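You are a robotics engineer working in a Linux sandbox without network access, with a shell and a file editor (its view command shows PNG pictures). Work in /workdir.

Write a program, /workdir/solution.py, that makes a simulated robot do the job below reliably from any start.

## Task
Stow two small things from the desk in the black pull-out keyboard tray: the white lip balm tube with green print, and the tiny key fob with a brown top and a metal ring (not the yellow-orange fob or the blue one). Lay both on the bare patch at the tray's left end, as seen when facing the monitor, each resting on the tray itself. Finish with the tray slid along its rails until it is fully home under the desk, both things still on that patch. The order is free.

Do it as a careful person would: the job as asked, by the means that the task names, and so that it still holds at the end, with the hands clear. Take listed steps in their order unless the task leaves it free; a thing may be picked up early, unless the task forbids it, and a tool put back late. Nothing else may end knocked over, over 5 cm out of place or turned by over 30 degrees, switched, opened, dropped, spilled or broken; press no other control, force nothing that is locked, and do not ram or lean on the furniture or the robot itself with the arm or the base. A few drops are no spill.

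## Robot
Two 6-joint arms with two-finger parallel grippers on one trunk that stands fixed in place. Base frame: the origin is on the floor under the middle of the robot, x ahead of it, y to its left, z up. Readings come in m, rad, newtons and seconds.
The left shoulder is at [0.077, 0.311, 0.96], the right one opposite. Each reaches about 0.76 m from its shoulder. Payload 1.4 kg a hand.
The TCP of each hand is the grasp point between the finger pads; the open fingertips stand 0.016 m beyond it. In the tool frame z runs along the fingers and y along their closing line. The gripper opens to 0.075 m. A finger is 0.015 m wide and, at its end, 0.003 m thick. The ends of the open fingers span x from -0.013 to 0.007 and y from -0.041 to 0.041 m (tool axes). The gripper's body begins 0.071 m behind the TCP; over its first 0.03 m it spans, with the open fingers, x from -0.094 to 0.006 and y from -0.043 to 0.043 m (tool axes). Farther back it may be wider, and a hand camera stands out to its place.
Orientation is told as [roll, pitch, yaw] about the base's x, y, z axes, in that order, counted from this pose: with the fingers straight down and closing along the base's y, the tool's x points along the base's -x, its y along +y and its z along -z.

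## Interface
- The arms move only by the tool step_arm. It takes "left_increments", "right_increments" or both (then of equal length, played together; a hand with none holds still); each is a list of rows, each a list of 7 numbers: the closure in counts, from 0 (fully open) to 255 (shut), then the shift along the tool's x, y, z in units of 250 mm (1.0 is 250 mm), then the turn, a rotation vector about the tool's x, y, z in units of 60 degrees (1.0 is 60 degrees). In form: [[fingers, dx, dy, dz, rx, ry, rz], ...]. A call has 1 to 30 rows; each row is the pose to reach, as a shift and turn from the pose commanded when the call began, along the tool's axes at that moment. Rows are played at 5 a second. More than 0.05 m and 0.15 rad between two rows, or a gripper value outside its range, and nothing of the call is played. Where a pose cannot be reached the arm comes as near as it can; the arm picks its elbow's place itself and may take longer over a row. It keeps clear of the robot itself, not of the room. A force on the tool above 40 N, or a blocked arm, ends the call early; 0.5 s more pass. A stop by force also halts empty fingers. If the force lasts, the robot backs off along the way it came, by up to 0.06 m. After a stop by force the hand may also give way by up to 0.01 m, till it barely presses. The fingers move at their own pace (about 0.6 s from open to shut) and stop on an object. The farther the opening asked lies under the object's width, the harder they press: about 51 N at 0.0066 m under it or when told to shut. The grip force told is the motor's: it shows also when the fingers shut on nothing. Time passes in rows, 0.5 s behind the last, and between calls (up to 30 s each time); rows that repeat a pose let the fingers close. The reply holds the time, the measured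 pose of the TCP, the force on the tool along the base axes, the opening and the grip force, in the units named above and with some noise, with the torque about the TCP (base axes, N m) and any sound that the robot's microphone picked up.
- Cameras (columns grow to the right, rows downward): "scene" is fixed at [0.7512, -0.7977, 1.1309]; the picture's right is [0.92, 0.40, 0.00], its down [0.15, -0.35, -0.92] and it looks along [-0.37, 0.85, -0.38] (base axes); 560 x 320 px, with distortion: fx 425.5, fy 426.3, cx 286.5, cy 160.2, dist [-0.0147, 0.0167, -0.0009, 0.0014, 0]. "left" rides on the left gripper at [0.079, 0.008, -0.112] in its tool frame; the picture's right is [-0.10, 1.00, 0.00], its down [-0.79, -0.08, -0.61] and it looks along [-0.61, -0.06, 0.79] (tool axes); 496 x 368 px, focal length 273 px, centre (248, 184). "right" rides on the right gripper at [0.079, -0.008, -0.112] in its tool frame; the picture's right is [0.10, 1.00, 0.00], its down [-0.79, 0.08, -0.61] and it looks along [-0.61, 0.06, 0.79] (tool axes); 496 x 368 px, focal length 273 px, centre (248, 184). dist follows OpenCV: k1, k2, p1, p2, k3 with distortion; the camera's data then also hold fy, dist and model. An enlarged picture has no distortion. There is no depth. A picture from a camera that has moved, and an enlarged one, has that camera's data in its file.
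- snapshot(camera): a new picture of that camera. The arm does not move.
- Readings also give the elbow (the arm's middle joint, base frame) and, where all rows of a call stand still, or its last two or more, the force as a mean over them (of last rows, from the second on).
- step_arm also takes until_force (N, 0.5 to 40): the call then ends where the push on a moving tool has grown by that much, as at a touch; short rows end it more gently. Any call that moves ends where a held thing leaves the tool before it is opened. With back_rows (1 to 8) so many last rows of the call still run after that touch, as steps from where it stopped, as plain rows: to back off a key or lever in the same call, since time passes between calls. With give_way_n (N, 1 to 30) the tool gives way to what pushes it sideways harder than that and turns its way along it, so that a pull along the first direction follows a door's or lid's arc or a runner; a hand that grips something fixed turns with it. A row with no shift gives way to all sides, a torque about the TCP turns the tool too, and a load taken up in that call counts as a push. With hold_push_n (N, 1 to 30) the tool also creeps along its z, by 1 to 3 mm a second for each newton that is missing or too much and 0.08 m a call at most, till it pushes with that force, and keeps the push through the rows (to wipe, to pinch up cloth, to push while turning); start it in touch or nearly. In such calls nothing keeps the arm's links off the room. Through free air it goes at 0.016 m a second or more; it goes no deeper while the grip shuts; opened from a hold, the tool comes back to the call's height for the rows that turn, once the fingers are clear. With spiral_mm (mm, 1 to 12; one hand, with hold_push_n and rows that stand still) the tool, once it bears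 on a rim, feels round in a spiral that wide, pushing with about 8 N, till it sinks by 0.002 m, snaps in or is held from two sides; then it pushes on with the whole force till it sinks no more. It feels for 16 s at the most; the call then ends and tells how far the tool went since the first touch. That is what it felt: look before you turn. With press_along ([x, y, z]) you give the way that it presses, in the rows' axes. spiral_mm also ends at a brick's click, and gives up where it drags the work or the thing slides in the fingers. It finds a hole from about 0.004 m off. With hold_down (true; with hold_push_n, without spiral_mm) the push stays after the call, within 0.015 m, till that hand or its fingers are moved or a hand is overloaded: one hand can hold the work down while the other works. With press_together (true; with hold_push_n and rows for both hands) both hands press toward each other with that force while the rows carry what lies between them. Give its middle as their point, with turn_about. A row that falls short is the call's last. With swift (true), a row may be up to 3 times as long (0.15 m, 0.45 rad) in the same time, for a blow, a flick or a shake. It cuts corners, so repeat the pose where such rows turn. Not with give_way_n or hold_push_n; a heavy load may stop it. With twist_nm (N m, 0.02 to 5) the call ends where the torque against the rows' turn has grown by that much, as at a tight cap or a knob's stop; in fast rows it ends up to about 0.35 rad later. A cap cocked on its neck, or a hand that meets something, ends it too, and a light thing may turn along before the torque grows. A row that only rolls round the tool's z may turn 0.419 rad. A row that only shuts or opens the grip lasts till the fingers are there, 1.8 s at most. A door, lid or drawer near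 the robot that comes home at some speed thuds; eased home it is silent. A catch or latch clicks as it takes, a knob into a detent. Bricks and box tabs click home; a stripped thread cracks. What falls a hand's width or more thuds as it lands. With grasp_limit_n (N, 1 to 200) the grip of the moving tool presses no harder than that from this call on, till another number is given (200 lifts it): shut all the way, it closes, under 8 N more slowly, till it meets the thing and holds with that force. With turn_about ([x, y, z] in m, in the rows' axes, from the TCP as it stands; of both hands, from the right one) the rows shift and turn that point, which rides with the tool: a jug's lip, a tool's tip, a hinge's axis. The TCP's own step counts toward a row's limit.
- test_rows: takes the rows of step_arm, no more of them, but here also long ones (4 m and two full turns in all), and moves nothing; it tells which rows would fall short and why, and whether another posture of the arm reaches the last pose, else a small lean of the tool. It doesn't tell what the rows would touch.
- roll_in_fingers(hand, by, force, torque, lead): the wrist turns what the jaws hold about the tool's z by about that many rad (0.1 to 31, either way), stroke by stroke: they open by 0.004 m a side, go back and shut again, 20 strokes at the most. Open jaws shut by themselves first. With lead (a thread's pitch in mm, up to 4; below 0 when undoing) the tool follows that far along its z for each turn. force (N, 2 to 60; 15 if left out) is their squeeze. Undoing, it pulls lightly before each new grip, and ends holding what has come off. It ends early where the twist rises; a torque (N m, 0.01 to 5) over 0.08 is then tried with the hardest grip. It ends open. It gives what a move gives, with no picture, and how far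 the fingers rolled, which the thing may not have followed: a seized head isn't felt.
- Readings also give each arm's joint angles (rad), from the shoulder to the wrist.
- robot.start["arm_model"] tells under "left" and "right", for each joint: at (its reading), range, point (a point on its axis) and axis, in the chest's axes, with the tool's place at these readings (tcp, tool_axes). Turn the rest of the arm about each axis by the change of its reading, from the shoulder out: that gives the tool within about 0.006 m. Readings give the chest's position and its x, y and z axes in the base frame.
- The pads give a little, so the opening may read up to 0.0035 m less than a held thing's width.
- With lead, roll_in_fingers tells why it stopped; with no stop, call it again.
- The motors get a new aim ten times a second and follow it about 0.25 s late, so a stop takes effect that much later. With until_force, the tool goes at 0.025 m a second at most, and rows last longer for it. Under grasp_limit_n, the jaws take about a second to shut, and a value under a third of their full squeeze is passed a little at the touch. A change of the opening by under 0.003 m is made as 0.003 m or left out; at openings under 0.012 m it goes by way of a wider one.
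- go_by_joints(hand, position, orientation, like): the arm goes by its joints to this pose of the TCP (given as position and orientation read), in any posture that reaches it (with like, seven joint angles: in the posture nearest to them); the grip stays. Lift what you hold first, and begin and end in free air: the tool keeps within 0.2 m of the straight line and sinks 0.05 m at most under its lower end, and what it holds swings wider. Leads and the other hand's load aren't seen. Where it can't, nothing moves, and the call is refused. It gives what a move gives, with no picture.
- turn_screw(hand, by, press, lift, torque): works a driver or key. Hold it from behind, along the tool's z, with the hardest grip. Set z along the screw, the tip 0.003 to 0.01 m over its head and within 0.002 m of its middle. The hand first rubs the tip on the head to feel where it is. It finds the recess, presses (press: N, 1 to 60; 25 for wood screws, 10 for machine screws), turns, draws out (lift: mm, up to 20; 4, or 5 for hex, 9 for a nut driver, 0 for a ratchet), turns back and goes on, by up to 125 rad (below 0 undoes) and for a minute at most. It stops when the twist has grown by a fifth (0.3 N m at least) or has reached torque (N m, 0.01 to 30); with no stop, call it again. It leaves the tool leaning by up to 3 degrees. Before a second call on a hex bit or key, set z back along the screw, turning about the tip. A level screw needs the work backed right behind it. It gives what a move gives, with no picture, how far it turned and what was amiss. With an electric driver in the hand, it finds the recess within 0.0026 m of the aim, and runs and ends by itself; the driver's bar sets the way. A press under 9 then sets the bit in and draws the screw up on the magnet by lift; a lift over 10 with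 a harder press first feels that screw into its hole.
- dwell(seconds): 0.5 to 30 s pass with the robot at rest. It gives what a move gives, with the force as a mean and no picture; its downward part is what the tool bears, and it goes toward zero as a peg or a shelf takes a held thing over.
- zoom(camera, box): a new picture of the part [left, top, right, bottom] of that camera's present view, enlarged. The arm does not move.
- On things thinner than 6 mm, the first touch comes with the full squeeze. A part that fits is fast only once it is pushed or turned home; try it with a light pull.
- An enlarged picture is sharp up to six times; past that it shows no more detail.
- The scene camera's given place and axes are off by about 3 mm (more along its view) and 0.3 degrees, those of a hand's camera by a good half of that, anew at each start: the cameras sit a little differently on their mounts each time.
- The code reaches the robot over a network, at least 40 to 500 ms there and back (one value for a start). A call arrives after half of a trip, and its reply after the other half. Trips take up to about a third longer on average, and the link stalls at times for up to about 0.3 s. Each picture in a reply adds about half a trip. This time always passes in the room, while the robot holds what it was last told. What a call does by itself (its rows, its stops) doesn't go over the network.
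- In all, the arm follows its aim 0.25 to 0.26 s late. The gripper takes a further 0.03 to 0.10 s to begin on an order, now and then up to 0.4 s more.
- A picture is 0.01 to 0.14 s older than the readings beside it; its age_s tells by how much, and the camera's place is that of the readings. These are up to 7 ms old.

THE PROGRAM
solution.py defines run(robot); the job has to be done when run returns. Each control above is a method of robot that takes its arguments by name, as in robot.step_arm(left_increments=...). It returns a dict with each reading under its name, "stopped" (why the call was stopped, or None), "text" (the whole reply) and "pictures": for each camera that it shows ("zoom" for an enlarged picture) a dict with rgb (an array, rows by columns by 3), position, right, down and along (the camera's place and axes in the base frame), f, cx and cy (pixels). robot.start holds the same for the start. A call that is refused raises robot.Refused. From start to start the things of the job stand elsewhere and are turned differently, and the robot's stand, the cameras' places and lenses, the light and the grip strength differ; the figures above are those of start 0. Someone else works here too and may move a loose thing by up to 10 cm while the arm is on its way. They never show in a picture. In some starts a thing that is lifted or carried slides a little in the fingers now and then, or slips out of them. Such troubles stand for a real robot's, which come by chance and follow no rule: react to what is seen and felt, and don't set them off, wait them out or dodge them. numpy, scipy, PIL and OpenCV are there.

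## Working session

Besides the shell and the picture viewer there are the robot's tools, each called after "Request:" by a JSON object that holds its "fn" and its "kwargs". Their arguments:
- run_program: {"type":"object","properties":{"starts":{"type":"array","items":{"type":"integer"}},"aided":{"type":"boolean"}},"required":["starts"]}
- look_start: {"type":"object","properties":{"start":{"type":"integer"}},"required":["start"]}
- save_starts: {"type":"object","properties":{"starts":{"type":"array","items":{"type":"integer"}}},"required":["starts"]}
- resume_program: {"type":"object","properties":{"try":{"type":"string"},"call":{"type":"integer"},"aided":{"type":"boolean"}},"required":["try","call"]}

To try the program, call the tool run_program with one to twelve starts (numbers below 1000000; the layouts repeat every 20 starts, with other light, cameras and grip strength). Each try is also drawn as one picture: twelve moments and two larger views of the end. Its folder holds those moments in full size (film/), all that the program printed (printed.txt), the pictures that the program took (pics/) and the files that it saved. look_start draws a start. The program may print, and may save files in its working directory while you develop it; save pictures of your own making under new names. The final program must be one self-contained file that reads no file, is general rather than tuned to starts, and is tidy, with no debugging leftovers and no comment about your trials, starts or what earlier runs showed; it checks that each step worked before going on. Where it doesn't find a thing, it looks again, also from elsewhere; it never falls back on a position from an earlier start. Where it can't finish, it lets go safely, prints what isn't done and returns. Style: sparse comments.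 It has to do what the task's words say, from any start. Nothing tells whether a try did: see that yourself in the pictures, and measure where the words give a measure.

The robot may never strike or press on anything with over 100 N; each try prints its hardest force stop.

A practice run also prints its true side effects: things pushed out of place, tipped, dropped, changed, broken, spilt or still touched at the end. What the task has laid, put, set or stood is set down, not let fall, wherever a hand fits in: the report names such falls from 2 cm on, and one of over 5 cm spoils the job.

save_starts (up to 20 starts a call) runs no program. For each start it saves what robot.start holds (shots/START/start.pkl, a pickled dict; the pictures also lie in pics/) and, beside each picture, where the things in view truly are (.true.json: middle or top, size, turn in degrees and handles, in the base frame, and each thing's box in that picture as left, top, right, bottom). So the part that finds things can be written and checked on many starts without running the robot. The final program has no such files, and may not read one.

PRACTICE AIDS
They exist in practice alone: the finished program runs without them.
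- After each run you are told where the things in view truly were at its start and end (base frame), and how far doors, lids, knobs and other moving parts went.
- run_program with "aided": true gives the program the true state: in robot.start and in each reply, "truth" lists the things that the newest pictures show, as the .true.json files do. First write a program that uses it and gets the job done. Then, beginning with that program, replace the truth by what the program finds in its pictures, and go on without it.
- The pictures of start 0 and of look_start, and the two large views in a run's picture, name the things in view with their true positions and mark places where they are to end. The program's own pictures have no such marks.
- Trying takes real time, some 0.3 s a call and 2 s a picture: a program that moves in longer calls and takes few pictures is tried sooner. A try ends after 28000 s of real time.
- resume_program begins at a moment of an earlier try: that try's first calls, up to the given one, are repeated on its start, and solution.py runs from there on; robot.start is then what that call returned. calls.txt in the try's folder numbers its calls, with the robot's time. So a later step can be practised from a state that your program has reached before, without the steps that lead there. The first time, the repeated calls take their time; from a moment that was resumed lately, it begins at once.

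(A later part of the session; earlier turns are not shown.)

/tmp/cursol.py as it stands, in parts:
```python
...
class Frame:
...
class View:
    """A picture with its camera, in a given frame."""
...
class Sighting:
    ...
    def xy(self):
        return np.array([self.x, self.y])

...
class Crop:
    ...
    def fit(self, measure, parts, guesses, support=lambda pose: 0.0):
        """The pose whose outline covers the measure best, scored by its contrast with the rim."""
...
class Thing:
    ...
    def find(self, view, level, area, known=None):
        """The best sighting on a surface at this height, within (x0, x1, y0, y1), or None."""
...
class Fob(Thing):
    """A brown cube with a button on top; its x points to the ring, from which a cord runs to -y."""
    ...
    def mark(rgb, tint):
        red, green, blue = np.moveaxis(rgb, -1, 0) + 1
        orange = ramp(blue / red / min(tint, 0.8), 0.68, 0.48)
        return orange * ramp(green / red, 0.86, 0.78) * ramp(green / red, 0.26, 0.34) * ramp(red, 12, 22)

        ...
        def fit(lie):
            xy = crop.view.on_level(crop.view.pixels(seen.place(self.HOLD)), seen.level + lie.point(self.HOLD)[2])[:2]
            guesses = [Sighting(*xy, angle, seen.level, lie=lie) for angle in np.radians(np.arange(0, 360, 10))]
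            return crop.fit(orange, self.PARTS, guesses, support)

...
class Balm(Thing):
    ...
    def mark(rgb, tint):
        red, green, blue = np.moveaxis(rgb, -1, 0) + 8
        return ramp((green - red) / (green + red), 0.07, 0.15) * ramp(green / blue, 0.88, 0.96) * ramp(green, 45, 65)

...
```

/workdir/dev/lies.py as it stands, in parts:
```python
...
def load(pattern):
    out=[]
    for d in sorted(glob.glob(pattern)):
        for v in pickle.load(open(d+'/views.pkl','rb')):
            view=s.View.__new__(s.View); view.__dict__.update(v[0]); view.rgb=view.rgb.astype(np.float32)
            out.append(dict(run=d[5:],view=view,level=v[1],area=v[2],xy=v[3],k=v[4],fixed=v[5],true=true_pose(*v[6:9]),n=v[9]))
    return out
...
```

```bash
cd /workdir; cat dev/p3_arm.py
```

```text
# ---------------------------------------------------------------- reach and clearance

# Boxes to keep clear of: (x0, x1, y0, y1, z0, z1).
DESK = np.array([
    (DESK_LEFT, 1.0, DESK_FRONT, 0.8, DESK_TOP - 0.026, DESK_TOP),
    (CLAMP_X - 0.025, CLAMP_X + 0.025, DESK_FRONT - 0.006, 0.145, 0.61, DESK_TOP + 0.005),
    (BOARD_LEFT, 0.7, 0.095, 0.2, DESK_TOP, 0.75),
    (BOARD_LEFT, 0.7, 0.2, 0.5, DESK_TOP, 0.81),
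])
TRAY = np.array([
    (TRAY_LEFT, 0.62, TRAY_FRONT, 0.21, TRAY_TOP - 0.02, TRAY_TOP),
    (TRAY_LEFT, 0.62, TRAY_FRONT, -0.092, TRAY_TOP, 0.575),
    (KEYBOARD_LEFT, 0.43, -0.08, 0.06, TRAY_TOP, 0.606),
])
CLUTTER = np.array([
    (-0.145, 0.0, 0.275, 0.365, DESK_TOP, 0.724),  # remote control
    (-0.44, -0.305, 0.34, 0.545, DESK_TOP, 0.745),  # microphone, with a margin: foot, pole, boom
    (-0.42, -0.33, 0.37, 0.485, DESK_TOP, 1.0),
    (-0.425, -0.34, 0.26, 0.7, 0.975, 1.035),
    (-0.215, -0.06, 0.475, 0.7, DESK_TOP, 0.97),  # speaker
])
# The robot's own plate, column and shoulders, in the base frame.
TRUNK = np.array([(-0.2, 0.16, -0.5, 0.5, 0.79, 0.86), (-0.1, 0.08, -0.08, 0.08, 0.0, 1.4),
                  (0.0, 0.13, 0.25, 0.37, 0.86, 1.03), (0.0, 0.13, -0.37, -0.25, 0.86, 1.03)])
# Balls (x, y, z, radius) round the hand without its fingertips, in the tool's frame.
HAND = np.array(
    [(x, y, z, 0.012) for x in (-0.082, -0.044, -0.005) for y in (-0.04, 0.0, 0.04) for z in (-0.067, -0.092)]
    + [(-0.044, 0.0, z, 0.036) for z in (-0.125, -0.165)]
    + [(0.079, 0.0, -0.112, 0.02), (0.035, 0.0, -0.12, 0.01)]
    + [(x, y, z, 0.006) for x, z in ((0.0, -0.025), (-0.03, -0.025), (-0.05, -0.045)) for y in (-0.03, 0.03)])
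FINGERTIPS = np.array([(0.0, y, 0.004, 0.012) for y in (-0.02, 0.02)])
# Poses are those of this point between the pads, in the tool's frame. It rests this high when the tips touch.
PINCH = np.array([-0.001, 0.0, 0.010])
PINCH_HEIGHT = 0.008
OPEN, AJAR, PARTED, SNUG, SHUT = 0.075, 0.042, 0.032, 0.024, 0.0
# The readings get poor with the elbow straighter than this (rad).
LEAST_BEND = 0.7


def box_distance(points, boxes):
    beyond = np.maximum(boxes[:, 0::2] - points[..., None, :], points[..., None, :] - boxes[:, 1::2])
    return (np.linalg.norm(np.maximum(beyond, 0), axis=-1) + np.minimum(beyond.max(-1), 0)).min(-1)


def drawn(pose, up, back=0.0):
    """The pose raised, and drawn back along the fingers."""
    position, rot = pose
    return position + up * UP - back * rot[..., 2], rot


def between(a, b, shares):
    """Poses at these shares of the straight way from a to b."""
    share = shares[:, None]
    return a[0] + share * (b[0] - a[0]), turn(share * rotvec(b[1] @ a[1].T)) @ a[1]


class Chain:
    """An arm's kinematics, for many poses at once, in the base frame."""

    def __init__(self, start, side):
        model = start["arm_model"][side]
        chest, axes = np.array(start["chest position"]), np.array(start["chest axes"])
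        self.at = np.array(model["at"])
        self.low, self.high = np.array(model["range"]).T
        self.points = chest + np.array(model["point"]) @ axes
        self.axes = np.array(model["axis"]) @ axes
        self.tcp = chest + np.array(model["tcp"]) @ axes
        self.tool = (np.array(model["tool_axes"]) @ axes).T

    def forward(self, joints):
        """TCP, tool axes, and each joint's point and axis."""
        rot, shift = np.tile(np.eye(3), (len(joints), 1, 1)), np.zeros((len(joints), 3))
        points, axes = [], []
        for point, axis, change in zip(self.points, self.axes, (joints - self.at).T):
            points.append(rot @ point + shift)
            axes.append(rot @ axis)
            rot = rot @ turn(change[:, None] * axis)
            shift = points[-1] - rot @ point
        return rot @ self.tcp + shift, rot @ self.tool, np.stack(points, 1), np.stack(axes, 1)

    def solve(self, positions, rotations):
        """Joint points, the elbow's bend, and whether each pose is reached away from the limits."""
        spare = np.minimum(0.06, (self.high - self.low) / 2)
        low, high = self.low + spare, self.high - spare
        low[3] = LEAST_BEND
        joints = np.tile([self.at[0], 1.0, 0.0, 1.5, 0.0, np.pi / 2, 0.0], (len(positions), 1))
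        for _ in range(25):
            tcp, rot, points, axes = self.forward(joints)
            error = np.hstack([positions - tcp, 0.2 * rotvec(rotations @ rot.transpose(0, 2, 1))])
            jacobian = np.concatenate([np.cross(axes, tcp[:, None] - points), 0.2 * axes], -1)
            step = np.linalg.solve(jacobian @ jacobian.transpose(0, 2, 1) + 1e-4 * np.eye(7), jacobian @ error[..., None])
            joints = np.clip(joints + np.clip(step[..., 0], -0.4, 0.4), low, high)
        return points, joints[:, 3], np.linalg.norm(error, axis=1) < 0.001


class Arm:
    """One arm. A pose is (position of the pinch point, tool axes) in the desk's frame."""

    def __init__(self, robot, side):
        self.robot, self.side = robot, side
        self.frame, self.room = BASE, np.vstack([DESK, TRAY, CLUTTER])
        self.chain = Chain(robot.start, side)
        self.reply = robot.start
        self.command = self.measured()
        self.opening = OPEN
        tcp, rot = self.command
        self.camera = View(robot.start["pictures"][side], Frame(tcp + rot @ PINCH, rot))

    def read(self, name):
        return self.reply[f"{self.side}_{name}"]

    def measured(self):
        return np.array(self.read("position")), Rotation.from_euler("xyz", self.read("orientation")).as_matrix() @ FINGERS_DOWN

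    def from_base(self, tcp, rot):
        return self.frame.point(tcp + rot @ PINCH), self.frame.axes.T @ rot

    def to_base(self, position, rot):
        rot = self.frame.axes @ rot
        return position @ self.frame.axes.T + self.frame.origin - rot @ PINCH, rot

    @property
    def pose(self):
        return self.from_base(*self.measured())

    @property
    def aim(self):
        return self.from_base(*self.command)

    @property
    def force(self):
        return np.array(self.read("force")) @ self.frame.axes

    @property
    def width(self):
        return self.read("gripper_width")

    def clearance(self, positions, rotations, tips=False, stretch=False, room=None):
        """Distance of arm and hand from the room for each pose, or of the elbow from its limit; -1 out of reach."""
        tcp, rot = self.to_base(positions, rotations)
        joints, bend, reached = self.chain.solve(tcp, rot)
        hand = np.vstack([HAND, FINGERTIPS]) if tips else HAND
        forearm = [joints[:, 3] + share * (joints[:, 4] - joints[:, 3]) for share in np.linspace(0, 1, 6)]
        balls = np.concatenate([tcp[:, None] + hand[:, :3] @ rot.transpose(0, 2, 1), np.stack(forearm + [joints[:, 5]], 1)], 1)
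        radii = np.append(hand[:, 3], np.full(7, 0.042))
        room = self.room if room is None else room
        distance = (np.minimum(box_distance(self.frame.point(balls), room), box_distance(balls, TRUNK)) - radii).min(1)
        if stretch:
            distance = np.minimum(distance, 0.13 * (bend - LEAST_BEND))
        return np.where(reached, distance, -1.0)

    def choose(self, positions, rotations, cost, retreats=()):
        """The cheapest pose that is clear, also when drawn (up, back) from there. Lack of room adds to the cost."""
        def total(batch, room):
            return np.where(room > 0.006, cost[batch] + np.interp(room, [0.0, 0.018, 0.03], [66, 12, 0]), np.inf)

        positions = np.broadcast_to(positions, (len(cost), 3))
        order = np.argsort(cost)
        best, pose = np.inf, None
        for first in range(0, len(order), 400):
            batch = order[first:first + 400]
            if cost[batch[0]] >= best:
                break
            room = self.clearance(positions[batch], rotations[batch], stretch=True)
            for retreat in retreats:
                free = total(batch, room) < best
                if free.any():
                    away = drawn((positions[batch[free]], rotations[batch[free]]), *retreat)
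                    room[free] = np.minimum(room[free], self.clearance(*away, tips=True))
            totals = total(batch, room)
            if totals.min() < best:
                best, index = totals.min(), batch[totals.argmin()]
                pose = positions[index], rotations[index]
        return pose

    def near(self, position, rot):
        """A clear pose at this position, turned as little as may be from these axes."""
        twists = np.radians(np.column_stack(combinations(np.arange(-28, 29, 4), np.arange(-28, 29, 4), np.arange(-40, 41, 10))))
        return self.choose(np.array(position), turn(twists) @ rot, np.linalg.norm(twists * [50, 50, 20], axis=1))

    def play(self, positions, rotations, openings=None, **options):
        """Command these poses, five a second. False if the robot stopped early or fell short."""
        tcp, rot = self.to_base(positions, rotations)
        openings = np.full(len(tcp), self.opening) if openings is None else openings
        for first in range(0, len(tcp), 30):
            part = slice(first, first + 30)
            origin, axes = self.command
            trailing = origin - self.measured()[0]
            rows = np.column_stack([255 * (1 - openings[part] / OPEN), (tcp[part] - origin) @ axes / 0.25,
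                                    rotvec(axes.T @ rot[part]) / (np.pi / 3)])
            self.reply = self.robot.step_arm(**{f"{self.side}_increments": rows.tolist()}, **options)
            if self.reply["stopped"] or "out of reach" in self.reply["text"]:
                position, axes = self.measured()
                self.command = position if self.reply["stopped"] else position + trailing, axes
                return False
            self.command = tcp[part][-1], rot[part][-1]
        return True

    def move(self, goal, speed=0.12):
        """Take the command to the goal along a straight line, easing in and out."""
        start = self.aim
        seconds = max(np.linalg.norm(goal[0] - start[0]) / speed, np.linalg.norm(rotvec(goal[1] @ start[1].T)) / 0.45)
        count = int(np.ceil(seconds * 7.5 + 0.01))
        share = np.arange(1, count + 1) / count
        return self.play(*between(start, goal, share * share * (3 - 2 * share)))

    def shift(self, offset, speed=0.08):
        position, rot = self.aim
        return self.move((position + offset, rot), speed)

    def settle(self, goal, tolerance=0.002):
        """The joints are soft: command past the goal till the readings agree with it."""
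        for _ in range(6):
            (position, rot), (aimed, aimed_rot) = self.pose, self.aim
            error, twist = goal[0] - position, goal[1] @ rot.T
            if np.abs(error).max() < tolerance and np.linalg.norm(rotvec(twist)) < 0.03:
                break
            if np.linalg.norm(aimed - position) > 0.03 or not self.move((aimed + error, twist @ aimed_rot), 0.06):
                return False
        return True

    def route(self, goal, area):
        """Waypoints of a clear way to the goal: straight, or by one or two poses in the area."""
        start = self.aim
        ends = self.clearance(np.array([start[0], goal[0]]), np.array([start[1], goal[1]]), tips=True)
        if ends[1] < 0.004:
            return None
        wanted = 0.03 if ends[0] < -0.5 else min(0.03, ends.min() - 0.003)

        def room(a, b):
            pairs = [between(p, q, np.linspace(0.07, 0.93, 13)) for p, q in zip(a, b)]
            return self.clearance(*map(np.concatenate, zip(*pairs)), tips=True).reshape(len(pairs), -1).min(1)

        def length(a, b):
            return np.linalg.norm(a[0] - b[0]) + 0.1 * np.linalg.norm(rotvec(a[1] @ b[1].T))

        direct = room([start], [goal])[0]
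        if direct >= wanted:
            return [goal]
        random = np.random.default_rng(0)
        places = random.uniform(area[0::2], area[1::2], (1500, 3))
        outward = places - self.frame.point(self.chain.points[0])
        headings = np.degrees(np.arctan2(outward[:, 1], outward[:, 0])) + random.uniform(-100, 100, len(places))
        rotations = tool(headings, random.uniform(-5, 50, len(places)), random.uniform(-20, 20, len(places)))
        free = np.flatnonzero(self.clearance(places, rotations, tips=True) >= wanted)
        vias = sorted(((places[i], rotations[i]) for i in free), key=lambda via: length(start, via) + length(via, goal))[:200]
        ways = [(direct, [goal])]
        if vias:
            out, home = room([start] * len(vias), vias), room(vias, [goal] * len(vias))
            ways += [(min(a, b), [via, goal]) for a, b, via in zip(out, home, vias)]
            if max(way[0] for way in ways) < wanted:
                best_out, best_home = (np.argsort(-np.minimum(side, wanted), kind="stable")[:12] for side in (out, home))
                first, second = combinations(best_out, best_home)
                link = room([vias[i] for i in first], [vias[i] for i in second])
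                ways += [(min(out[i], c, home[j]), [vias[i], vias[j], goal]) for i, j, c in zip(first, second, link)]
        best, way = max(ways, key=lambda way: min(way[0], wanted))
        return way if best >= min(wanted, 0.008) else None

    def travel(self, goal, area=(-0.6, 0.1, -0.3, 0.3, 0.76, 1.12), speed=0.15):
        """Go by a clear way. Where the arm gets in its own way, swing out from the shoulder and try again."""
        for _ in range(3):
            way = self.route(goal, area)
            if way is None:
                return False
            if all(self.move(pose, speed) for pose in way):
                return True
            position, rot = self.aim
            outward = (position - self.frame.point(self.chain.points[0])) * [1, 1, 0]
            wider = not self.reply["stopped"] and self.near(position + 0.05 * outward / np.linalg.norm(outward), rot)
            if not (wider and self.move(wider)):
                return False
        return False

    def set_opening(self, opening, rows=2, **options):
        """A tilted hand rises as it opens, so that its lower finger keeps its height."""
        position, rot = self.aim
        openings = np.append(np.linspace(min(self.width, OPEN), opening, rows)[1:], opening)
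        rises = np.maximum(openings - self.width, 0) * abs(rot[2, 1]) * 0.7
        self.opening = opening
        return self.play(position + np.outer(rises, UP), np.tile(rot, (rows, 1, 1)), openings, **options)

    def lift(self, height):
        position, rot = self.aim
        return self.move((np.append(position[:2], self.pose[0][2] + height + 0.008), rot), 0.08)

    def touch_down(self, lowest, load=()):
        """Go down in small steps till the tool stops following. Returns the height felt by tips or load, or None."""
        heights, pushes = [self.pose[0][2]], [self.force[2]]
        while heights[-1] > lowest and len(heights) < 40:
            if not self.shift(-0.003 * UP):
                return None
            heights.append(self.pose[0][2])
            pushes.append(self.force[2])
            stalled = len(heights) > 3 and heights[-4] - heights[-1] < 0.0025
            if stalled and pushes[-1] > 3.5 and self.aim[0][2] < heights[-1] - 0.009:
                self.shift((heights[-1] + 0.001 - self.aim[0][2]) * UP)
                position, rot = self.pose
                tips = [(x, y * self.width / 2, 0.006) for x in (-0.004, 0.007) for y in (-1, 1)]
                return position[2] + (np.array([*tips, *load]) @ rot[2]).min()
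        return None

    def look(self, at=None):
        """A picture from the hand's camera; enlarged round a point if one is given."""
        if at is None:
            return View(self.robot.snapshot(camera=self.side)["pictures"][self.side], self.frame)
        position, rot = self.pose
        size = np.array(self.camera.rgb.shape[1::-1])
        corner = np.clip(self.camera.pixels((at - position) @ rot) - size / 4, 0, size / 2)
        box = [int(value) for value in (*corner, *(corner + size / 2))]
        return View(self.robot.zoom(camera=self.side, box=box)["pictures"]["zoom"], self.frame)
```

```bash
cd /workdir; cat dev/p4_job.py
```

```text
# ---------------------------------------------------------------- the job

DESK_AREA = (DESK_LEFT - 0.05, 0.07, DESK_FRONT - 0.035, 0.48)
TRAY_AREA = (TRAY_LEFT - 0.03, 0.2, TRAY_FRONT - 0.03, 0.16)
DESK_LOOKOUTS = [(-0.2, 0.04, 0.85), (-0.3, 0.1, 0.85), (-0.1, 0.13, 0.85), (-0.22, 0.2, 0.83), (-0.33, 0.02, 0.83)]
TRAY_LOOKOUTS = [(-0.03, -0.11, 0.635), (-0.04, -0.13, 0.68), (0.0, -0.06, 0.68)]
LOW_OVER_DESK = (DESK_LEFT + 0.04, -0.02, DESK_FRONT + 0.03, 0.3, DESK_TOP + 0.06, DESK_TOP + 0.09)
LOW_OVER_TRAY = (-0.03, 0.03, -0.07, 0.03, TRAY_TOP + 0.05, TRAY_TOP + 0.09)
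BEFORE_TRAY = (-0.05, 0.3, -0.35, -0.05, 0.7, 1.0)
WATCH, REST = (-0.13, -0.03, 0.8), (-0.27, 0.02, 0.88)
HIGH_HOVER, LOW_HOVER = (0.04, 0.05), (0.032, 0.012)
CARRY_HEIGHT = DESK_TOP + 0.053
GRIP_FORCE = 20


def gaps(points, others):
    """Least distance, seen from above, from each set of points to the others."""
    return np.linalg.norm(points[..., None, :2] - others[:, :2], axis=-1).min((-1, -2))


def finger_marks(positions, rotations, opening):
    tips = np.array([(x, side * (opening / 2 + 0.004), 0.0) for x in (-0.008, 0.006) for side in (-1, 1)])
    return positions[..., None, :] + tips @ rotations.transpose(0, 2, 1)


def patch_margin(points):
    return (PATCH - np.abs(points[..., :2])).min((-1, -2))


def bearing(axes):
    return np.arctan2(axes[..., 1, 0], axes[..., 0, 0])


class Job:
    def __init__(self, robot):
        self.robot = robot
        self.left, self.right = Arm(robot, "left"), Arm(robot, "right")
        self.things = [Balm(), Fob()]
        self.seen = {}
        self.lost = {}  # where a thing was last known to be
        self.laid = []  # the things that were set down in the tray, in order
        self.failures = {thing: 0 for thing in self.things}
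        self.tray_level = TRAY_TOP + 0.005
        self.holding = False
        self.home, self.doubt = TRAY_FRONT + TRAY_TRAVEL - 0.005, 0.035  # where the pushing fingers should end
        self.drags = [0.0]  # the forces at which the tray has slid
        self.tray_home = False

    def do(self):
        self.locate_desk()
        self.locate_tray()
        for chances_left in (2, 1, 0):
            while self.unstowed():
                self.stow(min(self.unstowed(), key=self.failures.get))
            self.withdraw_left(WATCH, tool(0, 24))
            pose, height = self.approach_tray()
            if self.undisturbed() or not chances_left:
                self.withdraw_left(REST, tool(20, 15))
                return self.close_tray(pose, height)
            self.withdraw_right()
            for thing in self.things:
                self.forget(thing)
            for thing in self.things:
                self.search(thing)

    def unstowed(self):
        def stowed(thing):
            seen = self.seen.get(thing)
            if not (seen and seen.in_tray):
                return False
            foot = seen.place(thing.FOOT)
            if self.failures[thing] >= 3:
                return patch_margin(foot.mean(0, keepdims=True)) > 0
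            if thing not in self.laid:
                return False
            crowded = thing is self.laid[-1] and gaps(foot, self.neighbour(thing, True)) < 0.003
            return patch_margin(foot) > -0.006 and not crowded  # about what a sighting may be off by

        return [thing for thing in self.things if not stowed(thing)]

    def neighbour(self, thing, in_tray):
        """The other thing's footprint, if it lies on this surface."""
        other = next(t for t in self.things if t is not thing)
        seen = self.seen.get(other)
        return seen.place(other.FOOT) if seen and seen.in_tray == in_tray else np.full((1, 3), 9.0)

    # ------------------------------------------------------------ looking

    def locate_desk(self):
        frame = find_desk(self.robot.start["pictures"]["scene"])
        for camera in ("scene", "right", "left"):
            if frame is None:
                (self.left if camera == "left" else self.right).shift(0.05 * UP)
                frame = find_desk(self.robot.snapshot(camera=camera)["pictures"][camera])
        if frame is None:
            raise Trouble("the desk wasn't found")
        self.left.frame = self.right.frame = frame
        self.withdraw_right()

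    def withdraw_left(self, place, rot):
        pose = self.left.near(place, rot)
        if not (pose and self.left.travel(pose)):
            raise Trouble("the left hand couldn't make room")

    def withdraw_right(self):
        arm = self.right
        if arm.pose[0][2] < DESK_TOP:
            arm.shift(0.08 * UP - 0.02 * AHEAD)
        if not arm.travel(arm.from_base(np.array([0.25, -0.4, 0.98]), FINGERS_DOWN)):
            raise Trouble("the right hand couldn't make room")

    def look_from(self, place, heading, pitch):
        pose = self.left.near(place, tool(heading, pitch))
        return self.left.look() if pose and self.left.travel(pose) else None

    def locate_tray(self):
        """The left arm reads wrongly at the end of its reach: tie its frame to the tray as its own camera sees it."""
        arm, total = self.left, np.zeros(2)
        for place in [TRAY_LOOKOUTS[i] for i in (0, 0, 1, 0, 1)]:
            view = self.look_from(place, 90, 5)
            shift = view and find_tray(view)
            if shift is not None:
                total += shift
                arm.frame = arm.frame.shifted(*shift)
                arm.room = np.vstack([DESK, TRAY, CLUTTER - np.repeat([*total, 0.0], 2)])
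                if np.linalg.norm(shift) < 0.02:
                    return
        raise Trouble("the tray wasn't found")

    def spot(self, thing, view):
        surfaces = [(DESK_TOP, DESK_AREA), (self.tray_level, TRAY_AREA)] if view else []
        found = [thing.find(view, *surface, self.seen.get(thing)) for surface in surfaces]
        seen = max(filter(None, found), key=lambda seen: seen.score, default=None)
        if seen:
            self.seen[thing] = seen
        return seen

    def forget(self, thing):
        if thing in self.seen:
            self.lost[thing] = self.seen.pop(thing).middle

    def glance(self, thing):
        return self.spot(thing, self.left.look(self.seen[thing].middle)) or self.spot(thing, self.left.look())

    def search(self, thing):
        lookouts = [(place, 70, 15) for place in DESK_LOOKOUTS] + [(place, 90, 5) for place in TRAY_LOOKOUTS]
        if thing in self.lost:
            lookouts.sort(key=lambda lookout: np.linalg.norm(lookout[0] - self.lost[thing] - [-0.02, -0.08, 0.12]))
        for lookout in lookouts + [(place, heading - 50, pitch) for place, heading, pitch in lookouts]:
            if thing in self.seen:
                break
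            view = self.look_from(*lookout)
            for other in self.things:
                if other not in self.seen:
                    self.spot(other, view)
        if thing not in self.seen:
            raise Trouble(f"the {thing.name} wasn't found")
        return self.seen[thing]

    def check(self, thing):
        """Look where a thing that was just set down lies, and its neighbour."""
        view = self.left.look(self.seen[thing].middle)
        for other in self.laid[:-1]:
            self.spot(other, view)
        if not self.spot(thing, view):
            self.forget(thing)
            self.search(thing)

    def undisturbed(self):
        """Whether the things, seen from aside, still lie to each other as they did from close by."""
        view = self.left.look(np.array([0.0, -0.01, TRAY_TOP]))
        found = [thing.find(view, TRAY_TOP, TRAY_AREA, self.seen[thing]) for thing in self.things]
        if not all(found):
            return False
        first, second = (now.xy - self.seen[thing].xy for thing, now in zip(self.things, found))
        return np.linalg.norm(first - second) < 0.013

    # ------------------------------------------------------------ picking up

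    def plan_grasp(self, thing, seen):
        flips, slews, pitches, rolls = combinations([0, 180], thing.SLEWS, np.arange(-8, 45, 4), np.arange(-20, 21, 5))
        headings = np.degrees(seen.angle) + flips + slews
        rotations = tool(headings, pitches, rolls)
        crowding = np.maximum(0.008 - gaps(finger_marks(seen.middle, rotations, AJAR), self.neighbour(thing, seen.in_tray)), 0)
        turning = np.linalg.norm(rotvec(rotations @ self.left.pose[1].T), axis=1)
        grazing = 0.1 * np.maximum(pitches - 24, 0) ** 2  # a low camera judges distance badly
        cost = (0.5 * np.abs(pitches - thing.PITCH) + grazing + 0.8 * np.abs(rolls) + 0.05 * rolls ** 2
                + 0.7 * np.abs(slews) + 3 * turning + 3 * np.abs(wrap(np.radians(headings - 55))) + 1000 * crowding)
        return self.left.choose(seen.middle, rotations, cost, [LOW_HOVER, (0.05, 0.0)])

    def hover(self, thing, seen):
        """Bring the fingers just over the thing, looking anew at each stage. Returns where it lies."""
        stage = HIGH_HOVER
        for looks in range(7):
            grasp = self.plan_grasp(thing, seen)
            pose = grasp and (drawn(grasp, *stage) if stage is LOW_HOVER else self.left.near(*drawn(grasp, *stage)))
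            if not pose or not self.left.travel(pose):
                return None
            before, seen = seen, self.glance(thing)
            if not seen:
                return None
            moved = np.linalg.norm(seen.xy - before.xy)
            steady = abs(wrap(seen.angle - before.angle, np.pi)) < 0.3
            if stage is LOW_HOVER and moved < 0.02 and (steady or looks > 4):
                return seen
            stage = LOW_HOVER if moved < 0.05 else HIGH_HOVER
        return None

    def straddle(self, thing, seen):
        """Set the fingertips down on either side of the thing. Returns where it lies."""
        arm = self.left
        grasp = self.plan_grasp(thing, seen)
        if not grasp or not arm.move(drawn(grasp, 0.032)):
            return None
        position, rot = drawn(grasp, 0.022)
        for slack in thing.SLACK + np.array([0.0, 0.0005, 0.002, 0.004]):
            level = arm.settle((position, rot)) and arm.touch_down(seen.level - 0.012)
            if not level:
                return None
            pinch = arm.pose[0]
            found = thing.find(arm.look(pinch), level, pinch[[0, 0, 1, 1]] + [-0.06, 0.06, -0.06, 0.06], seen)
            if not found:  # too dark under the hand, or gone: the grip will tell
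                return seen
            seen = self.seen[thing] = found
            along, across, _ = np.abs((seen.middle - pinch) @ spin(bearing(rot)))
            if along < slack and across < 0.006:
                return seen
            if across > 0.015:
                return None
            position = np.append(seen.xy, pinch[2] + 0.011)
            arm.lift(0.025)
        return None

    def grips(self):
        return 0.009 < self.left.width < 0.023

    def pick(self, thing):
        """Returns the thing's axes and footprint as held, in the tool's frame, or None."""
        arm = self.left
        if arm.opening != AJAR:
            arm.set_opening(AJAR)
        seen = self.hover(thing, self.search(thing))
        seen = seen and self.straddle(thing, seen)
        if not seen:
            return None
        if abs(arm.pose[1][2, 1]) > 0.15:  # a tilted hand gets lower once its fingers are nearly shut
            arm.set_opening(SNUG)
            arm.touch_down(seen.level - 0.012)
        pinch, rot = arm.pose
        axes = spin(seen.angle + wrap(bearing(rot) - seen.angle, np.pi / 2))  # the jaws turn it square
        self.laid = [other for other in self.laid if other is not thing]
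        arm.set_opening(SHUT, grasp_limit_n=GRIP_FORCE)
        self.holding = self.grips()
        foot = seen.lie.point(thing.FOOT) + [(seen.middle - pinch) @ axes[:, 0], 0.0, -PINCH_HEIGHT]
        return (rot.T @ axes, foot @ axes.T @ rot) if self.holding else None

    # ------------------------------------------------------------ setting down

    def plan_place(self, thing, held_axes, held_foot):
        headings, pitches, rolls, spots = combinations(
            np.arange(-30, 121, 10), np.arange(0, 49, 4), np.arange(-12, 29, 4), np.arange(len(thing.SPOTS)))
        rotations = tool(headings, pitches, rolls)
        foot = held_foot @ rotations.transpose(0, 2, 1)
        dip = -PINCH_HEIGHT - foot[..., 2].min(1)  # what hangs lower than the fingertips would touch first
        middles = (foot.min(1) + foot.max(1))[:, :2] / 2
        positions = np.column_stack([thing.SPOTS[spots] - middles, np.full(len(foot), TRAY_TOP + PINCH_HEIGHT)])
        foot = foot + positions[:, None]
        there = self.neighbour(thing, True)
        to_come = [Sighting(*t.SPOTS[0], np.pi / 2, TRAY_TOP).place(t.FOOT) for t in self.unstowed() if t is not thing]
        gap = np.minimum(gaps(foot, np.vstack([there] + to_come)), gaps(finger_marks(positions, rotations, PARTED), there) + 0.002)
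        margin = patch_margin(foot)
        depth = np.maximum(positions[:, 1] + 0.035, 0)  # near the desk's edge it would be hard to get at again
        cost = (thing.awkwardness(rotations @ held_axes) + 0.4 * np.abs(rolls) + 400 * depth + 1000 * np.maximum(dip, 0)
                + 900 * np.maximum(0.019 - gap, 0) + 600 * np.maximum(0.02 - margin, 0)
                + 4000 * np.maximum(0.012 - np.minimum(gap, margin), 0))
        return self.left.choose(positions, rotations, cost, [(up, 0.0) for up in (0.05, 0.08, 0.11, 0.17)])

    def carry(self, place):
        """Stay low over the desk, and never over the floor beside the tray."""
        arm = self.left
        position, rot = arm.pose
        if position[2] > HALFWAY:
            if not (arm.lift(CARRY_HEIGHT - position[2]) and self.grips()):
                return False
            edge = arm.near((-0.015, DESK_FRONT + 0.03, CARRY_HEIGHT + 0.012), place[1])
            if not (edge and arm.travel(edge, LOW_OVER_DESK) and arm.move((np.append(place[0][:2], CARRY_HEIGHT), place[1]))):
                return False
        elif not (arm.lift(0.04) and self.grips() and arm.travel(drawn(place, 0.06), LOW_OVER_TRAY)):
            return False
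        return arm.move(drawn(place, 0.045)) and arm.settle(drawn(place, 0.034), 0.003) and self.grips()

    def let_go(self):
        """Set down what is held, part the fingers slowly and lift them straight up."""
        arm = self.left
        position, rot = arm.pose
        if self.holding and self.grips():
            level = DESK_TOP if position[1] > DESK_FRONT and position[2] > HALFWAY else TRAY_TOP
            arm.move((np.append(position[:2], min(position[2], level + 0.04)), rot), 0.06)
            arm.touch_down(level - 0.012)
        self.holding = False
        if arm.opening < PARTED:
            arm.set_opening(PARTED, rows=6)
        arm.lift(0.045)

    def stow(self, thing):
        if self.failures[thing] >= 7:
            raise Trouble(f"too many tries at the {thing.name}")
        held = self.pick(thing)
        place = held and self.plan_place(thing, *held)
        level = place and self.carry(place) and self.left.touch_down(TRAY_TOP - 0.012, held[1])
        if level and self.grips():
            self.holding = False
            self.let_go()
            self.seen[thing] = Sighting(*place[0][:2], bearing(place[1] @ held[0]), level, lie=self.seen[thing].lie)
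            self.tray_level = level
            self.laid.append(thing)
            self.check(thing)
        else:
            thing.upset = True
            self.forget(thing)
            if held:
                self.lost[thing] = self.left.pose[0]
            self.let_go()
            self.search(thing)
        self.failures[thing] += thing in self.unstowed()

    # ------------------------------------------------------------ the tray

    def plan_push(self):
        """The pose of the shut fingers for each y and z on the way; they level out to pass under the desk."""
        def pose(x, first, last, y, z):
            share = np.clip((y - TRAY_FRONT) / (TRAY_TRAVEL - 0.02), 0, 1)
            return np.stack(np.broadcast_arrays(x, y, z), -1), tool(90, first + share * (last - first))

        options = combinations(np.arange(0.02, 0.21, 0.02), np.arange(40, 65, 4), np.arange(69, 88, 3))
        fixed = np.vstack([DESK, CLUTTER])
        for spare in (0.02, 0.0, -0.015):
            ys = np.linspace(TRAY_FRONT - 0.05, TRAY_FRONT + TRAY_TRAVEL + spare, 8)
            room = np.min([self.right.clearance(*pose(*options, y, TRAY_TOP), stretch=True, room=fixed) for y in ys], 0)
            best = np.argmax(np.minimum(room, 0.035) - 0.02 * np.abs(options[0] - 0.08) + 1e-4 * options[1])
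            if room[best] > 0.008:
                return lambda y, z: pose(*(values[best] for values in options), y, z)
        raise Trouble("the tray is out of reach")

    def feel_tray(self):
        """The height at which to push the tray's thin front edge, felt from above beside the keyboard."""
        arm = self.right
        spot = arm.near((0.025, TRAY_FRONT + 0.02, TRAY_TOP + 0.045), tool(90, 45))
        if not (spot and arm.travel(drawn(spot, 0.06), BEFORE_TRAY) and arm.move(spot) and arm.settle(spot, 0.003)):
            raise Trouble("the right hand didn't get to the tray")
        level = arm.touch_down(TRAY_TOP - 0.012) or TRAY_TOP
        arm.lift(0.02)
        return level - 0.005

    def push(self, pose, height):
        """Push on till the tray stands at its stop. False if the fingers slide off its edge, or it sticks."""
        arm, step, still, touching = self.right, 0.006, 0, False
        for _ in range(100):
            aimed, before = arm.aim[0], arm.pose[0]
            # The soft arm gives way downward under the push: aim higher by a share of its lag.
            rise = np.interp(aimed[1] - before[1], [0.0, 0.025, 0.125], [0.0, 0.017, 0.045]) + height - before[2]
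            went = arm.move((np.array([aimed[0], aimed[1] + step, height + rise]), pose(before[1] + step, height)[1]), 1.3 * step)
            _, y, z = arm.pose[0]
            lag, force = arm.aim[0][1] - y, -arm.force[1]
            if went and abs(z - height) > 0.012 or lag > 0.11 or y > self.home + 0.05:
                return False
            if not touching and lag > 0.0075:
                touching, height = True, z - 0.003  # bearing down a little, the fingers push lengthwise, like a strut
            if self.doubt > 0.015 and lag > 0.009 and y < TRAY_FRONT + 0.03:
                self.home, self.doubt = y + TRAY_TRAVEL + 0.005, 0.015
            still = 0 if y - before[1] > 0.4 * step else still + 1
            under_way = not still and y > self.home - TRAY_TRAVEL + 0.012
            if under_way and force > np.median(self.drags[-7:]) - 5:
                self.drags.append(force)
            strain = np.linalg.norm(arm.force)
            at_stop = still and (force > np.median(self.drags[-7:]) + max(8.5 - 1.5 * still, 4) or strain > 30)
            short = self.home - self.doubt - y
            if not went or strain > 37 or at_stop and short < 0:
                return short < 0
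            step = 0.02 if under_way and short > 0.025 else 0.006 if short > 0.008 else 0.003
        return False

    def approach_tray(self):
        """Set the right hand's shut fingers before the tray's edge. Returns their way and their height."""
        arm = self.right
        arm.set_opening(SHUT, grasp_limit_n=GRIP_FORCE)
        height, pose = self.feel_tray(), self.plan_push()
        ready = pose(TRAY_FRONT - 0.035, height)
        if not (arm.move(drawn(ready, 0.04)) and arm.move(ready, 0.06) and arm.settle(ready)):
            raise Trouble("the right hand didn't get before the tray")
        return pose, height

    def close_tray(self, pose, height):
        arm = self.right
        for _ in range(5):
            self.tray_home = self.push(pose, height)
            _, y, z = arm.pose[0]
            height += 0.004 * np.sign(height - z) * (abs(height - z) > 0.008)
            ready = pose(y - 0.045, height)
            arm.move(pose(y - 0.045, z), 0.06)
            if self.tray_home or not (arm.move(ready, 0.06) and arm.settle(ready)):
                break
        arm.move(pose(min(y - 0.065, TRAY_FRONT + 0.07), height))
        if not self.tray_home:
            raise Trouble("the tray didn't slide all the way")


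def run(robot):
    job = Job(robot)
    try:
        job.do()
        print("Done: the key fob and the lip balm lie on the patch, and the tray is home.")
    except (Trouble, robot.Refused) as trouble:
        undone = [f"the {thing.name} isn't stowed" for thing in job.unstowed()] + ["the tray isn't home"]
        print(f"Not done ({trouble}): {', '.join(undone)}.")
        if job.holding:
            job.let_go()
```

```bash
cd /workdir; grep -n "" runs/018_start17/trace.txt | sed -n '/\[15[0-9] /,/\[16[6-9] /p' | cut -c1-230 | head -30; ls runs/018_start17/pics | tail -60 | head -30; cat dev/mont.py; cat dev/evallies.py
```

```text
85:[150 t189.6] set_opening(0.032) -> True @[-0.2202  0.1672  0.7629](23,28,14) d[0. 3. 5.] F[ 0.  1. -2.] w0.0326 |fob [-0.2057  0.1376  0.713 ] yaw 32 tilt 117 |balm [-0.0221 -0.0432  0.576 ] yaw 87 tilt 90
86:[151 t191.0] set_opening(0.032) -> True @[-0.2202  0.1672  0.763 ](23,28,14) d[0. 3. 5.] F[ 2.  2. -2.] w0.0326 |fob [-0.2057  0.1376  0.713 ] yaw 32 tilt 117 |balm [-0.0221 -0.0432  0.576 ] yaw 87 tilt 90
87:   !! tumbled  |fob [-0.2057  0.1376  0.713 ] yaw 32 tilt 117 
88:[152 t192.6] let_go() -> None |fob [-0.2057  0.1376  0.713 ] yaw 32 tilt 117 |balm [-0.0221 -0.0432  0.576 ] yaw 87 tilt 90
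89:[153 t196.7] travel([-0.3   0.1   0.85](70,15,-0)) -> True @[-0.3008  0.0987  0.8461](70,14,-0) d[1. 1. 4.] F[-3.  0. -3.] w0.0326
90:[154 t196.7] spot(key fob, view) -> None |fob [-0.2057  0.1376  0.713 ] yaw 32 tilt 117 |balm [-0.0221 -0.0432  0.576 ] yaw 87 tilt 90
91:[155 t199.2] travel([-0.2   0.04  0.85](70,15,-0)) -> True @[-0.1998  0.0393  0.8522](70,15,0) d[-0.  1. -2.] F[-6. -0. -0.] w0.0326
92:[156 t199.2] spot(key fob, view) -> S(-0.2122 0.1553 160 lv0.7070 sc0.86 L4) |fob [-0.2057  0.1376  0.713 ] yaw 32 tilt 117 |balm [-0.0221 -0.0432  0.576 ] yaw 87 tilt 90
93:[156 t199.2] search(key fob) -> S(-0.2122 0.1553 160 lv0.7070 sc0.86 L4)
94:[157 t200.9] set_opening(0.042) -> True @[-0.1993  0.0393  0.852 ](70,15,0) d[-1.  1. -2.] F[-5.  1.  0.] w0.0425 |fob [-0.2057  0.1376  0.713 ] yaw 32 tilt 117 |balm [-0.0221 -0.0432  0.576 ] yaw 87 tilt 90
95:[157 t200.9] search(key fob) -> S(-0.2122 0.1553 160 lv0.7070 sc0.86 L4)
96:[158 t207.1] travel([-0.2282  0.1613  0.802 ](-20,20,0)) -> True @[-0.227   0.16    0.8052](-21,20,-0) d[-1.  1. -3.] F[-2. -2.  1.] w0.0425
97:[159 t207.1] spot(key fob, view) -> S(-0.2190 0.1540 46 lv0.7070 sc0.77 L1) |fob [-0.2057  0.1376  0.713 ] yaw 32 tilt 117 |balm [-0.0221 -0.0432  0.576 ] yaw 87 tilt 90
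98:[160 t212.6] travel([-0.2218  0.1511  0.7583](46,20,-0)) -> True @[-0.2213  0.1505  0.7617](45,20,-0) d[-0.  1. -3.] F[-4. -1.  2.] w0.0425
99:[161 t212.6] spot(key fob, view) -> None |fob [-0.2057  0.1376  0.713 ] yaw 32 tilt 117 |balm [-0.0221 -0.0432  0.576 ] yaw 87 tilt 90
100:[162 t212.6] spot(key fob, view) -> None |fob [-0.2057  0.1376  0.713 ] yaw 32 tilt 117 |balm [-0.0221 -0.0432  0.576 ] yaw 87 tilt 90
101:[162 t212.6] hover(key fob, S(-0.2122 0.1553 160 lv0.7070 sc0.86 L4)) -> None cpu1.6
102:[162 t212.6] pick(key fob) -> None cpu1.7
103:[163 t215.6] let_go() -> None |fob [-0.2057  0.1376  0.713 ] yaw 32 tilt 117 |balm [-0.0221 -0.0432  0.576 ] yaw 87 tilt 90
104:[164 t217.9] travel([-0.2   0.04  0.85](70,15,-0)) -> True @[-0.2     0.0406  0.8512](70,15,0) d[-0. -1. -1.] F[-5. -0. -0.] w0.0425
105:[165 t217.9] spot(key fob, view) -> S(-0.2123 0.1553 162 lv0.7070 sc0.86 L4) |fob [-0.2057  0.1376  0.713 ] yaw 32 tilt 117 |balm [-0.0221 -0.0432  0.576 ] yaw 87 tilt 90
106:[165 t217.9] search(key fob) -> S(-0.2123 0.1553 162 lv0.7070 sc0.86 L4)
107:[165 t217.9] search(key fob) -> S(-0.2123 0.1553 162 lv0.7070 sc0.86 L4)
108:[166 t224.6] travel([-0.2286  0.1605  0.802 ](-18,20,-0)) -> True @[-0.2261  0.1591  0.8047](-18,20,-0) d[-2.  1. -3.] F[-4. -3. -0.] w0.0425
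180_left.json
180_left.png
183_left.json
183_left.png
186_zoom.json
186_zoom.png
189_zoom.json
189_zoom.png
190_left.json
190_left.png
193_left.json
193_left.png
196_zoom.json
196_zoom.png
198_zoom.json
198_zoom.png
199_left.json
199_left.png
202_left.json
202_left.png
205_zoom.json
205_zoom.png
207_zoom.json
207_zoom.png
208_left.json
208_left.png
211_left.json
211_left.png
214_zoom.json
214_zoom.png
import sys,cv2,numpy as np,glob
out=sys.argv[1]; cols=int(sys.argv[2]); sc=float(sys.argv[3]); fs=sys.argv[4:]
ims=[cv2.imread(f) for f in fs]
H=max(i.shape[0] for i in ims);W=max(i.shape[1] for i in ims)
t=[]
for f,i in zip(fs,ims):
    c=np.zeros((H,W,3),np.uint8); c[:i.shape[0],:i.shape[1]]=i
    c=cv2.resize(c,None,fx=sc,fy=sc,interpolation=cv2.INTER_AREA if sc<1 else cv2.INTER_CUBIC)
    cv2.putText(c,'/'.join(f.split('/')[-3::2])[-30:],(3,12),0,0.4,(0,255,255),1); t.append(c)
while len(t)%cols: t.append(t[0]*0)
cv2.imwrite(out,np.vstack([np.hstack(t[i:i+cols]) for i in range(0,len(t),cols)]))
import sys,pickle,glob,numpy as np,time,os
sys.path[:0]=['/tmp','/workdir/dev']
import cursol as s
from multiprocessing import Pool
def pose(truth,F):
    t={x['name']:x for x in truth or [] if 'centre' in x}
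    if "brown key fob's button" not in t or 'brown key fob' not in t: return None
    b,f=t["brown key fob's button"],t['brown key fob']
    z=-np.array(b['axis']); z/=np.linalg.norm(z); d=np.array(f['centre'])-b['centre']; d-=z*(d@z); d/=np.linalg.norm(d)
    w=np.cross(z,d); a=np.arctan2(.0118,.0112); x=d*np.cos(a)+w*np.sin(a)
    if z[2]>.98: a=np.radians(f['yaw']-90); x=np.array([np.cos(a),np.sin(a),0])
    R=F.axes.T@np.column_stack([x,np.cross(z,x),z])
    k=int(np.argmax([l.axes[:,2]@R[2] for l in s.Fob.LIES])); ax=R@s.Fob.LIES[k].axes
    return k,np.arctan2(ax[1,0],ax[0,0]),F.point(b['centre'])
def one(arg):
    run,par=arg; s.DIL,s.TAU,s.WW=par
    L=pickle.load(open(run+'/log.pkl','rb')); out=[]; known=None; last=None
    for i,(nm,kw,r,fr) in enumerate(L):
        if nm not in('snapshot','zoom'): continue
        F=s.Frame(*fr); tr=pose(r.get('truth'),F)
        if not tr: continue
        v=s.View(list(r['pictures'].values())[0],F); p=tr[2]
        if last is None or np.linalg.norm(last-p)>.01: known=None
        last=p
        lv,area=(s.DESK_TOP,s.DESK_AREA) if p[2]>.65 else (s.TRAY_TOP+.005,s.TRAY_AREA)
        fob=s.Fob(); fob.upset=True; d=fob.find(v,lv,area,known)
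        if d is None or np.linalg.norm(d.middle-p)>.06: continue
        known=d
        out.append((run[-11:],i,tr[0],s.Fob.LIES.index(d.lie),round(np.degrees(s.wrap(d.angle-tr[1],np.pi))),int(np.linalg.norm(v.position-d.middle)*100),round(float(d.score),2)))
    return out
if __name__=='__main__':
  runs=[r for a in sys.argv[2:] for r in sorted(glob.glob(a))]; pars=eval(sys.argv[1])
  for par in pars:
    res=sum(Pool(2).map(one,[(r,par) for r in runs]),[])
    for name,sel in(('upright',[r for r in res if r[2]==0]),('tipped',[r for r in res if r[2]>0])):
        bad=[r for r in sel if abs(r[4])>20]
        print(par,name,len(sel),'lie wrong',sum(r[2]!=r[3] for r in sel),'angle bad',len(bad),'near',sum(r[5]<24 for r in bad),'minscore',np.percentile([r[6] for r in sel],[0,10]))
        if len(pars)==1: print('   ',[r for r in sel if abs(r[4])>20 or r[2]!=r[3]])
```

```bash
cd /workdir; cat > /tmp/d1.py <<'E'
import sys,pickle,numpy as np,cv2
sys.path[:0]=['/tmp','/workdir/dev']
import cursol as s
L=pickle.load(open('runs/018_start17/log.pkl','rb'))
ims=[]
for i in (154,156,159,161,162):
    nm,kw,r,fr=L[i]
    F=s.Frame(*fr); v=s.View(list(r['pictures'].values())[0],F)
    fob=s.Fob(); fob.upset=True
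    ex=fob.examine
    def e(crop,seed,tint,known):
        o=ex(crop,seed,tint,known)
        orange=fob.mark(crop.rgb,tint)
        base=crop.fit(orange, fob.PARTS, [s.replace(seed, angle=a) for a in np.radians(np.arange(0, 90, 15))])
        print('  seed',seed.xy.round(3),'tint',round(float(tint),2),'base',round(float(base.score),2),'->',round(float(o.score),2), s.Fob.LIES.index(o.lie), round(np.degrees(o.angle)))
        if np.linalg.norm(seed.xy-[-.212,.15])<.04: ims.append(np.vstack([crop.rgb.astype(np.uint8)[...,::-1],np.repeat((orange*255).astype(np.uint8)[...,None],3,2)]))
        return o
    fob.examine=e
    print(i,nm, v.position.round(3)); print('  ->',fob.find(v,s.DESK_TOP,s.DESK_AREA))
cv2.imwrite('v/a.png',np.hstack(ims))
E
python /tmp/d1.py 2>&1 | cut -c1-200; python dev/mont.py v/b.png 3 0.8 runs/018_start17/pics/154_* runs/018_start17/pics/15[69]_*.png runs/018_start17/pics/16[12]_*.png 2>&1 | tail -1; ls runs/018_start17/pics | grep -E '^1[56]' | grep png
```

```text
154 snapshot [-0.344  0.     0.945]
  seed [-0.273  0.056] tint 0.79 base 0.55 -> 0.27 4 277
  -> None
156 snapshot [-0.245 -0.06   0.95 ]
  seed [-0.212  0.157] tint 0.78 base 0.77 -> 0.86 4 160
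  -> Sighting(x=np.float64(-0.21216705097695793), y=np.float64(0.15528850196126673), angle=np.float64(2.783897833250344), level=0.707, score=np.float32(0.85655236), lie=Frame(origin=array([-0.00414432
       [ 0.        ,  0.69520148,  0.71881493],
       [-0.57442575,  0.58839077, -0.56906182]])))
159 zoom [-0.334  0.207  0.893]
  seed [-0.218  0.153] tint 0.74 base 0.77 -> 0.77 1 46
  -> Sighting(x=np.float64(-0.21897493104290391), y=np.float64(0.1540169642242746), angle=np.float64(0.7977176173115789), level=0.707, score=np.float32(0.7678264), lie=Frame(origin=array([0.00694296, 
       [ 0.        ,  0.95411308, -0.29944654],
       [ 0.74277373, -0.20049219, -0.63881928]])))
161 zoom [-0.309  0.072  0.849]
  seed [-0.214  0.147] tint 0.73 base 0.51 -> 0.51 6 116
  -> None
162 snapshot [-0.309  0.072  0.849]
  seed [-0.212  0.147] tint 0.78 base 0.43 -> 0.42 6 115
  -> None
AttributeError: 'NoneType' object has no attribute 'shape'
158_zoom.png
```

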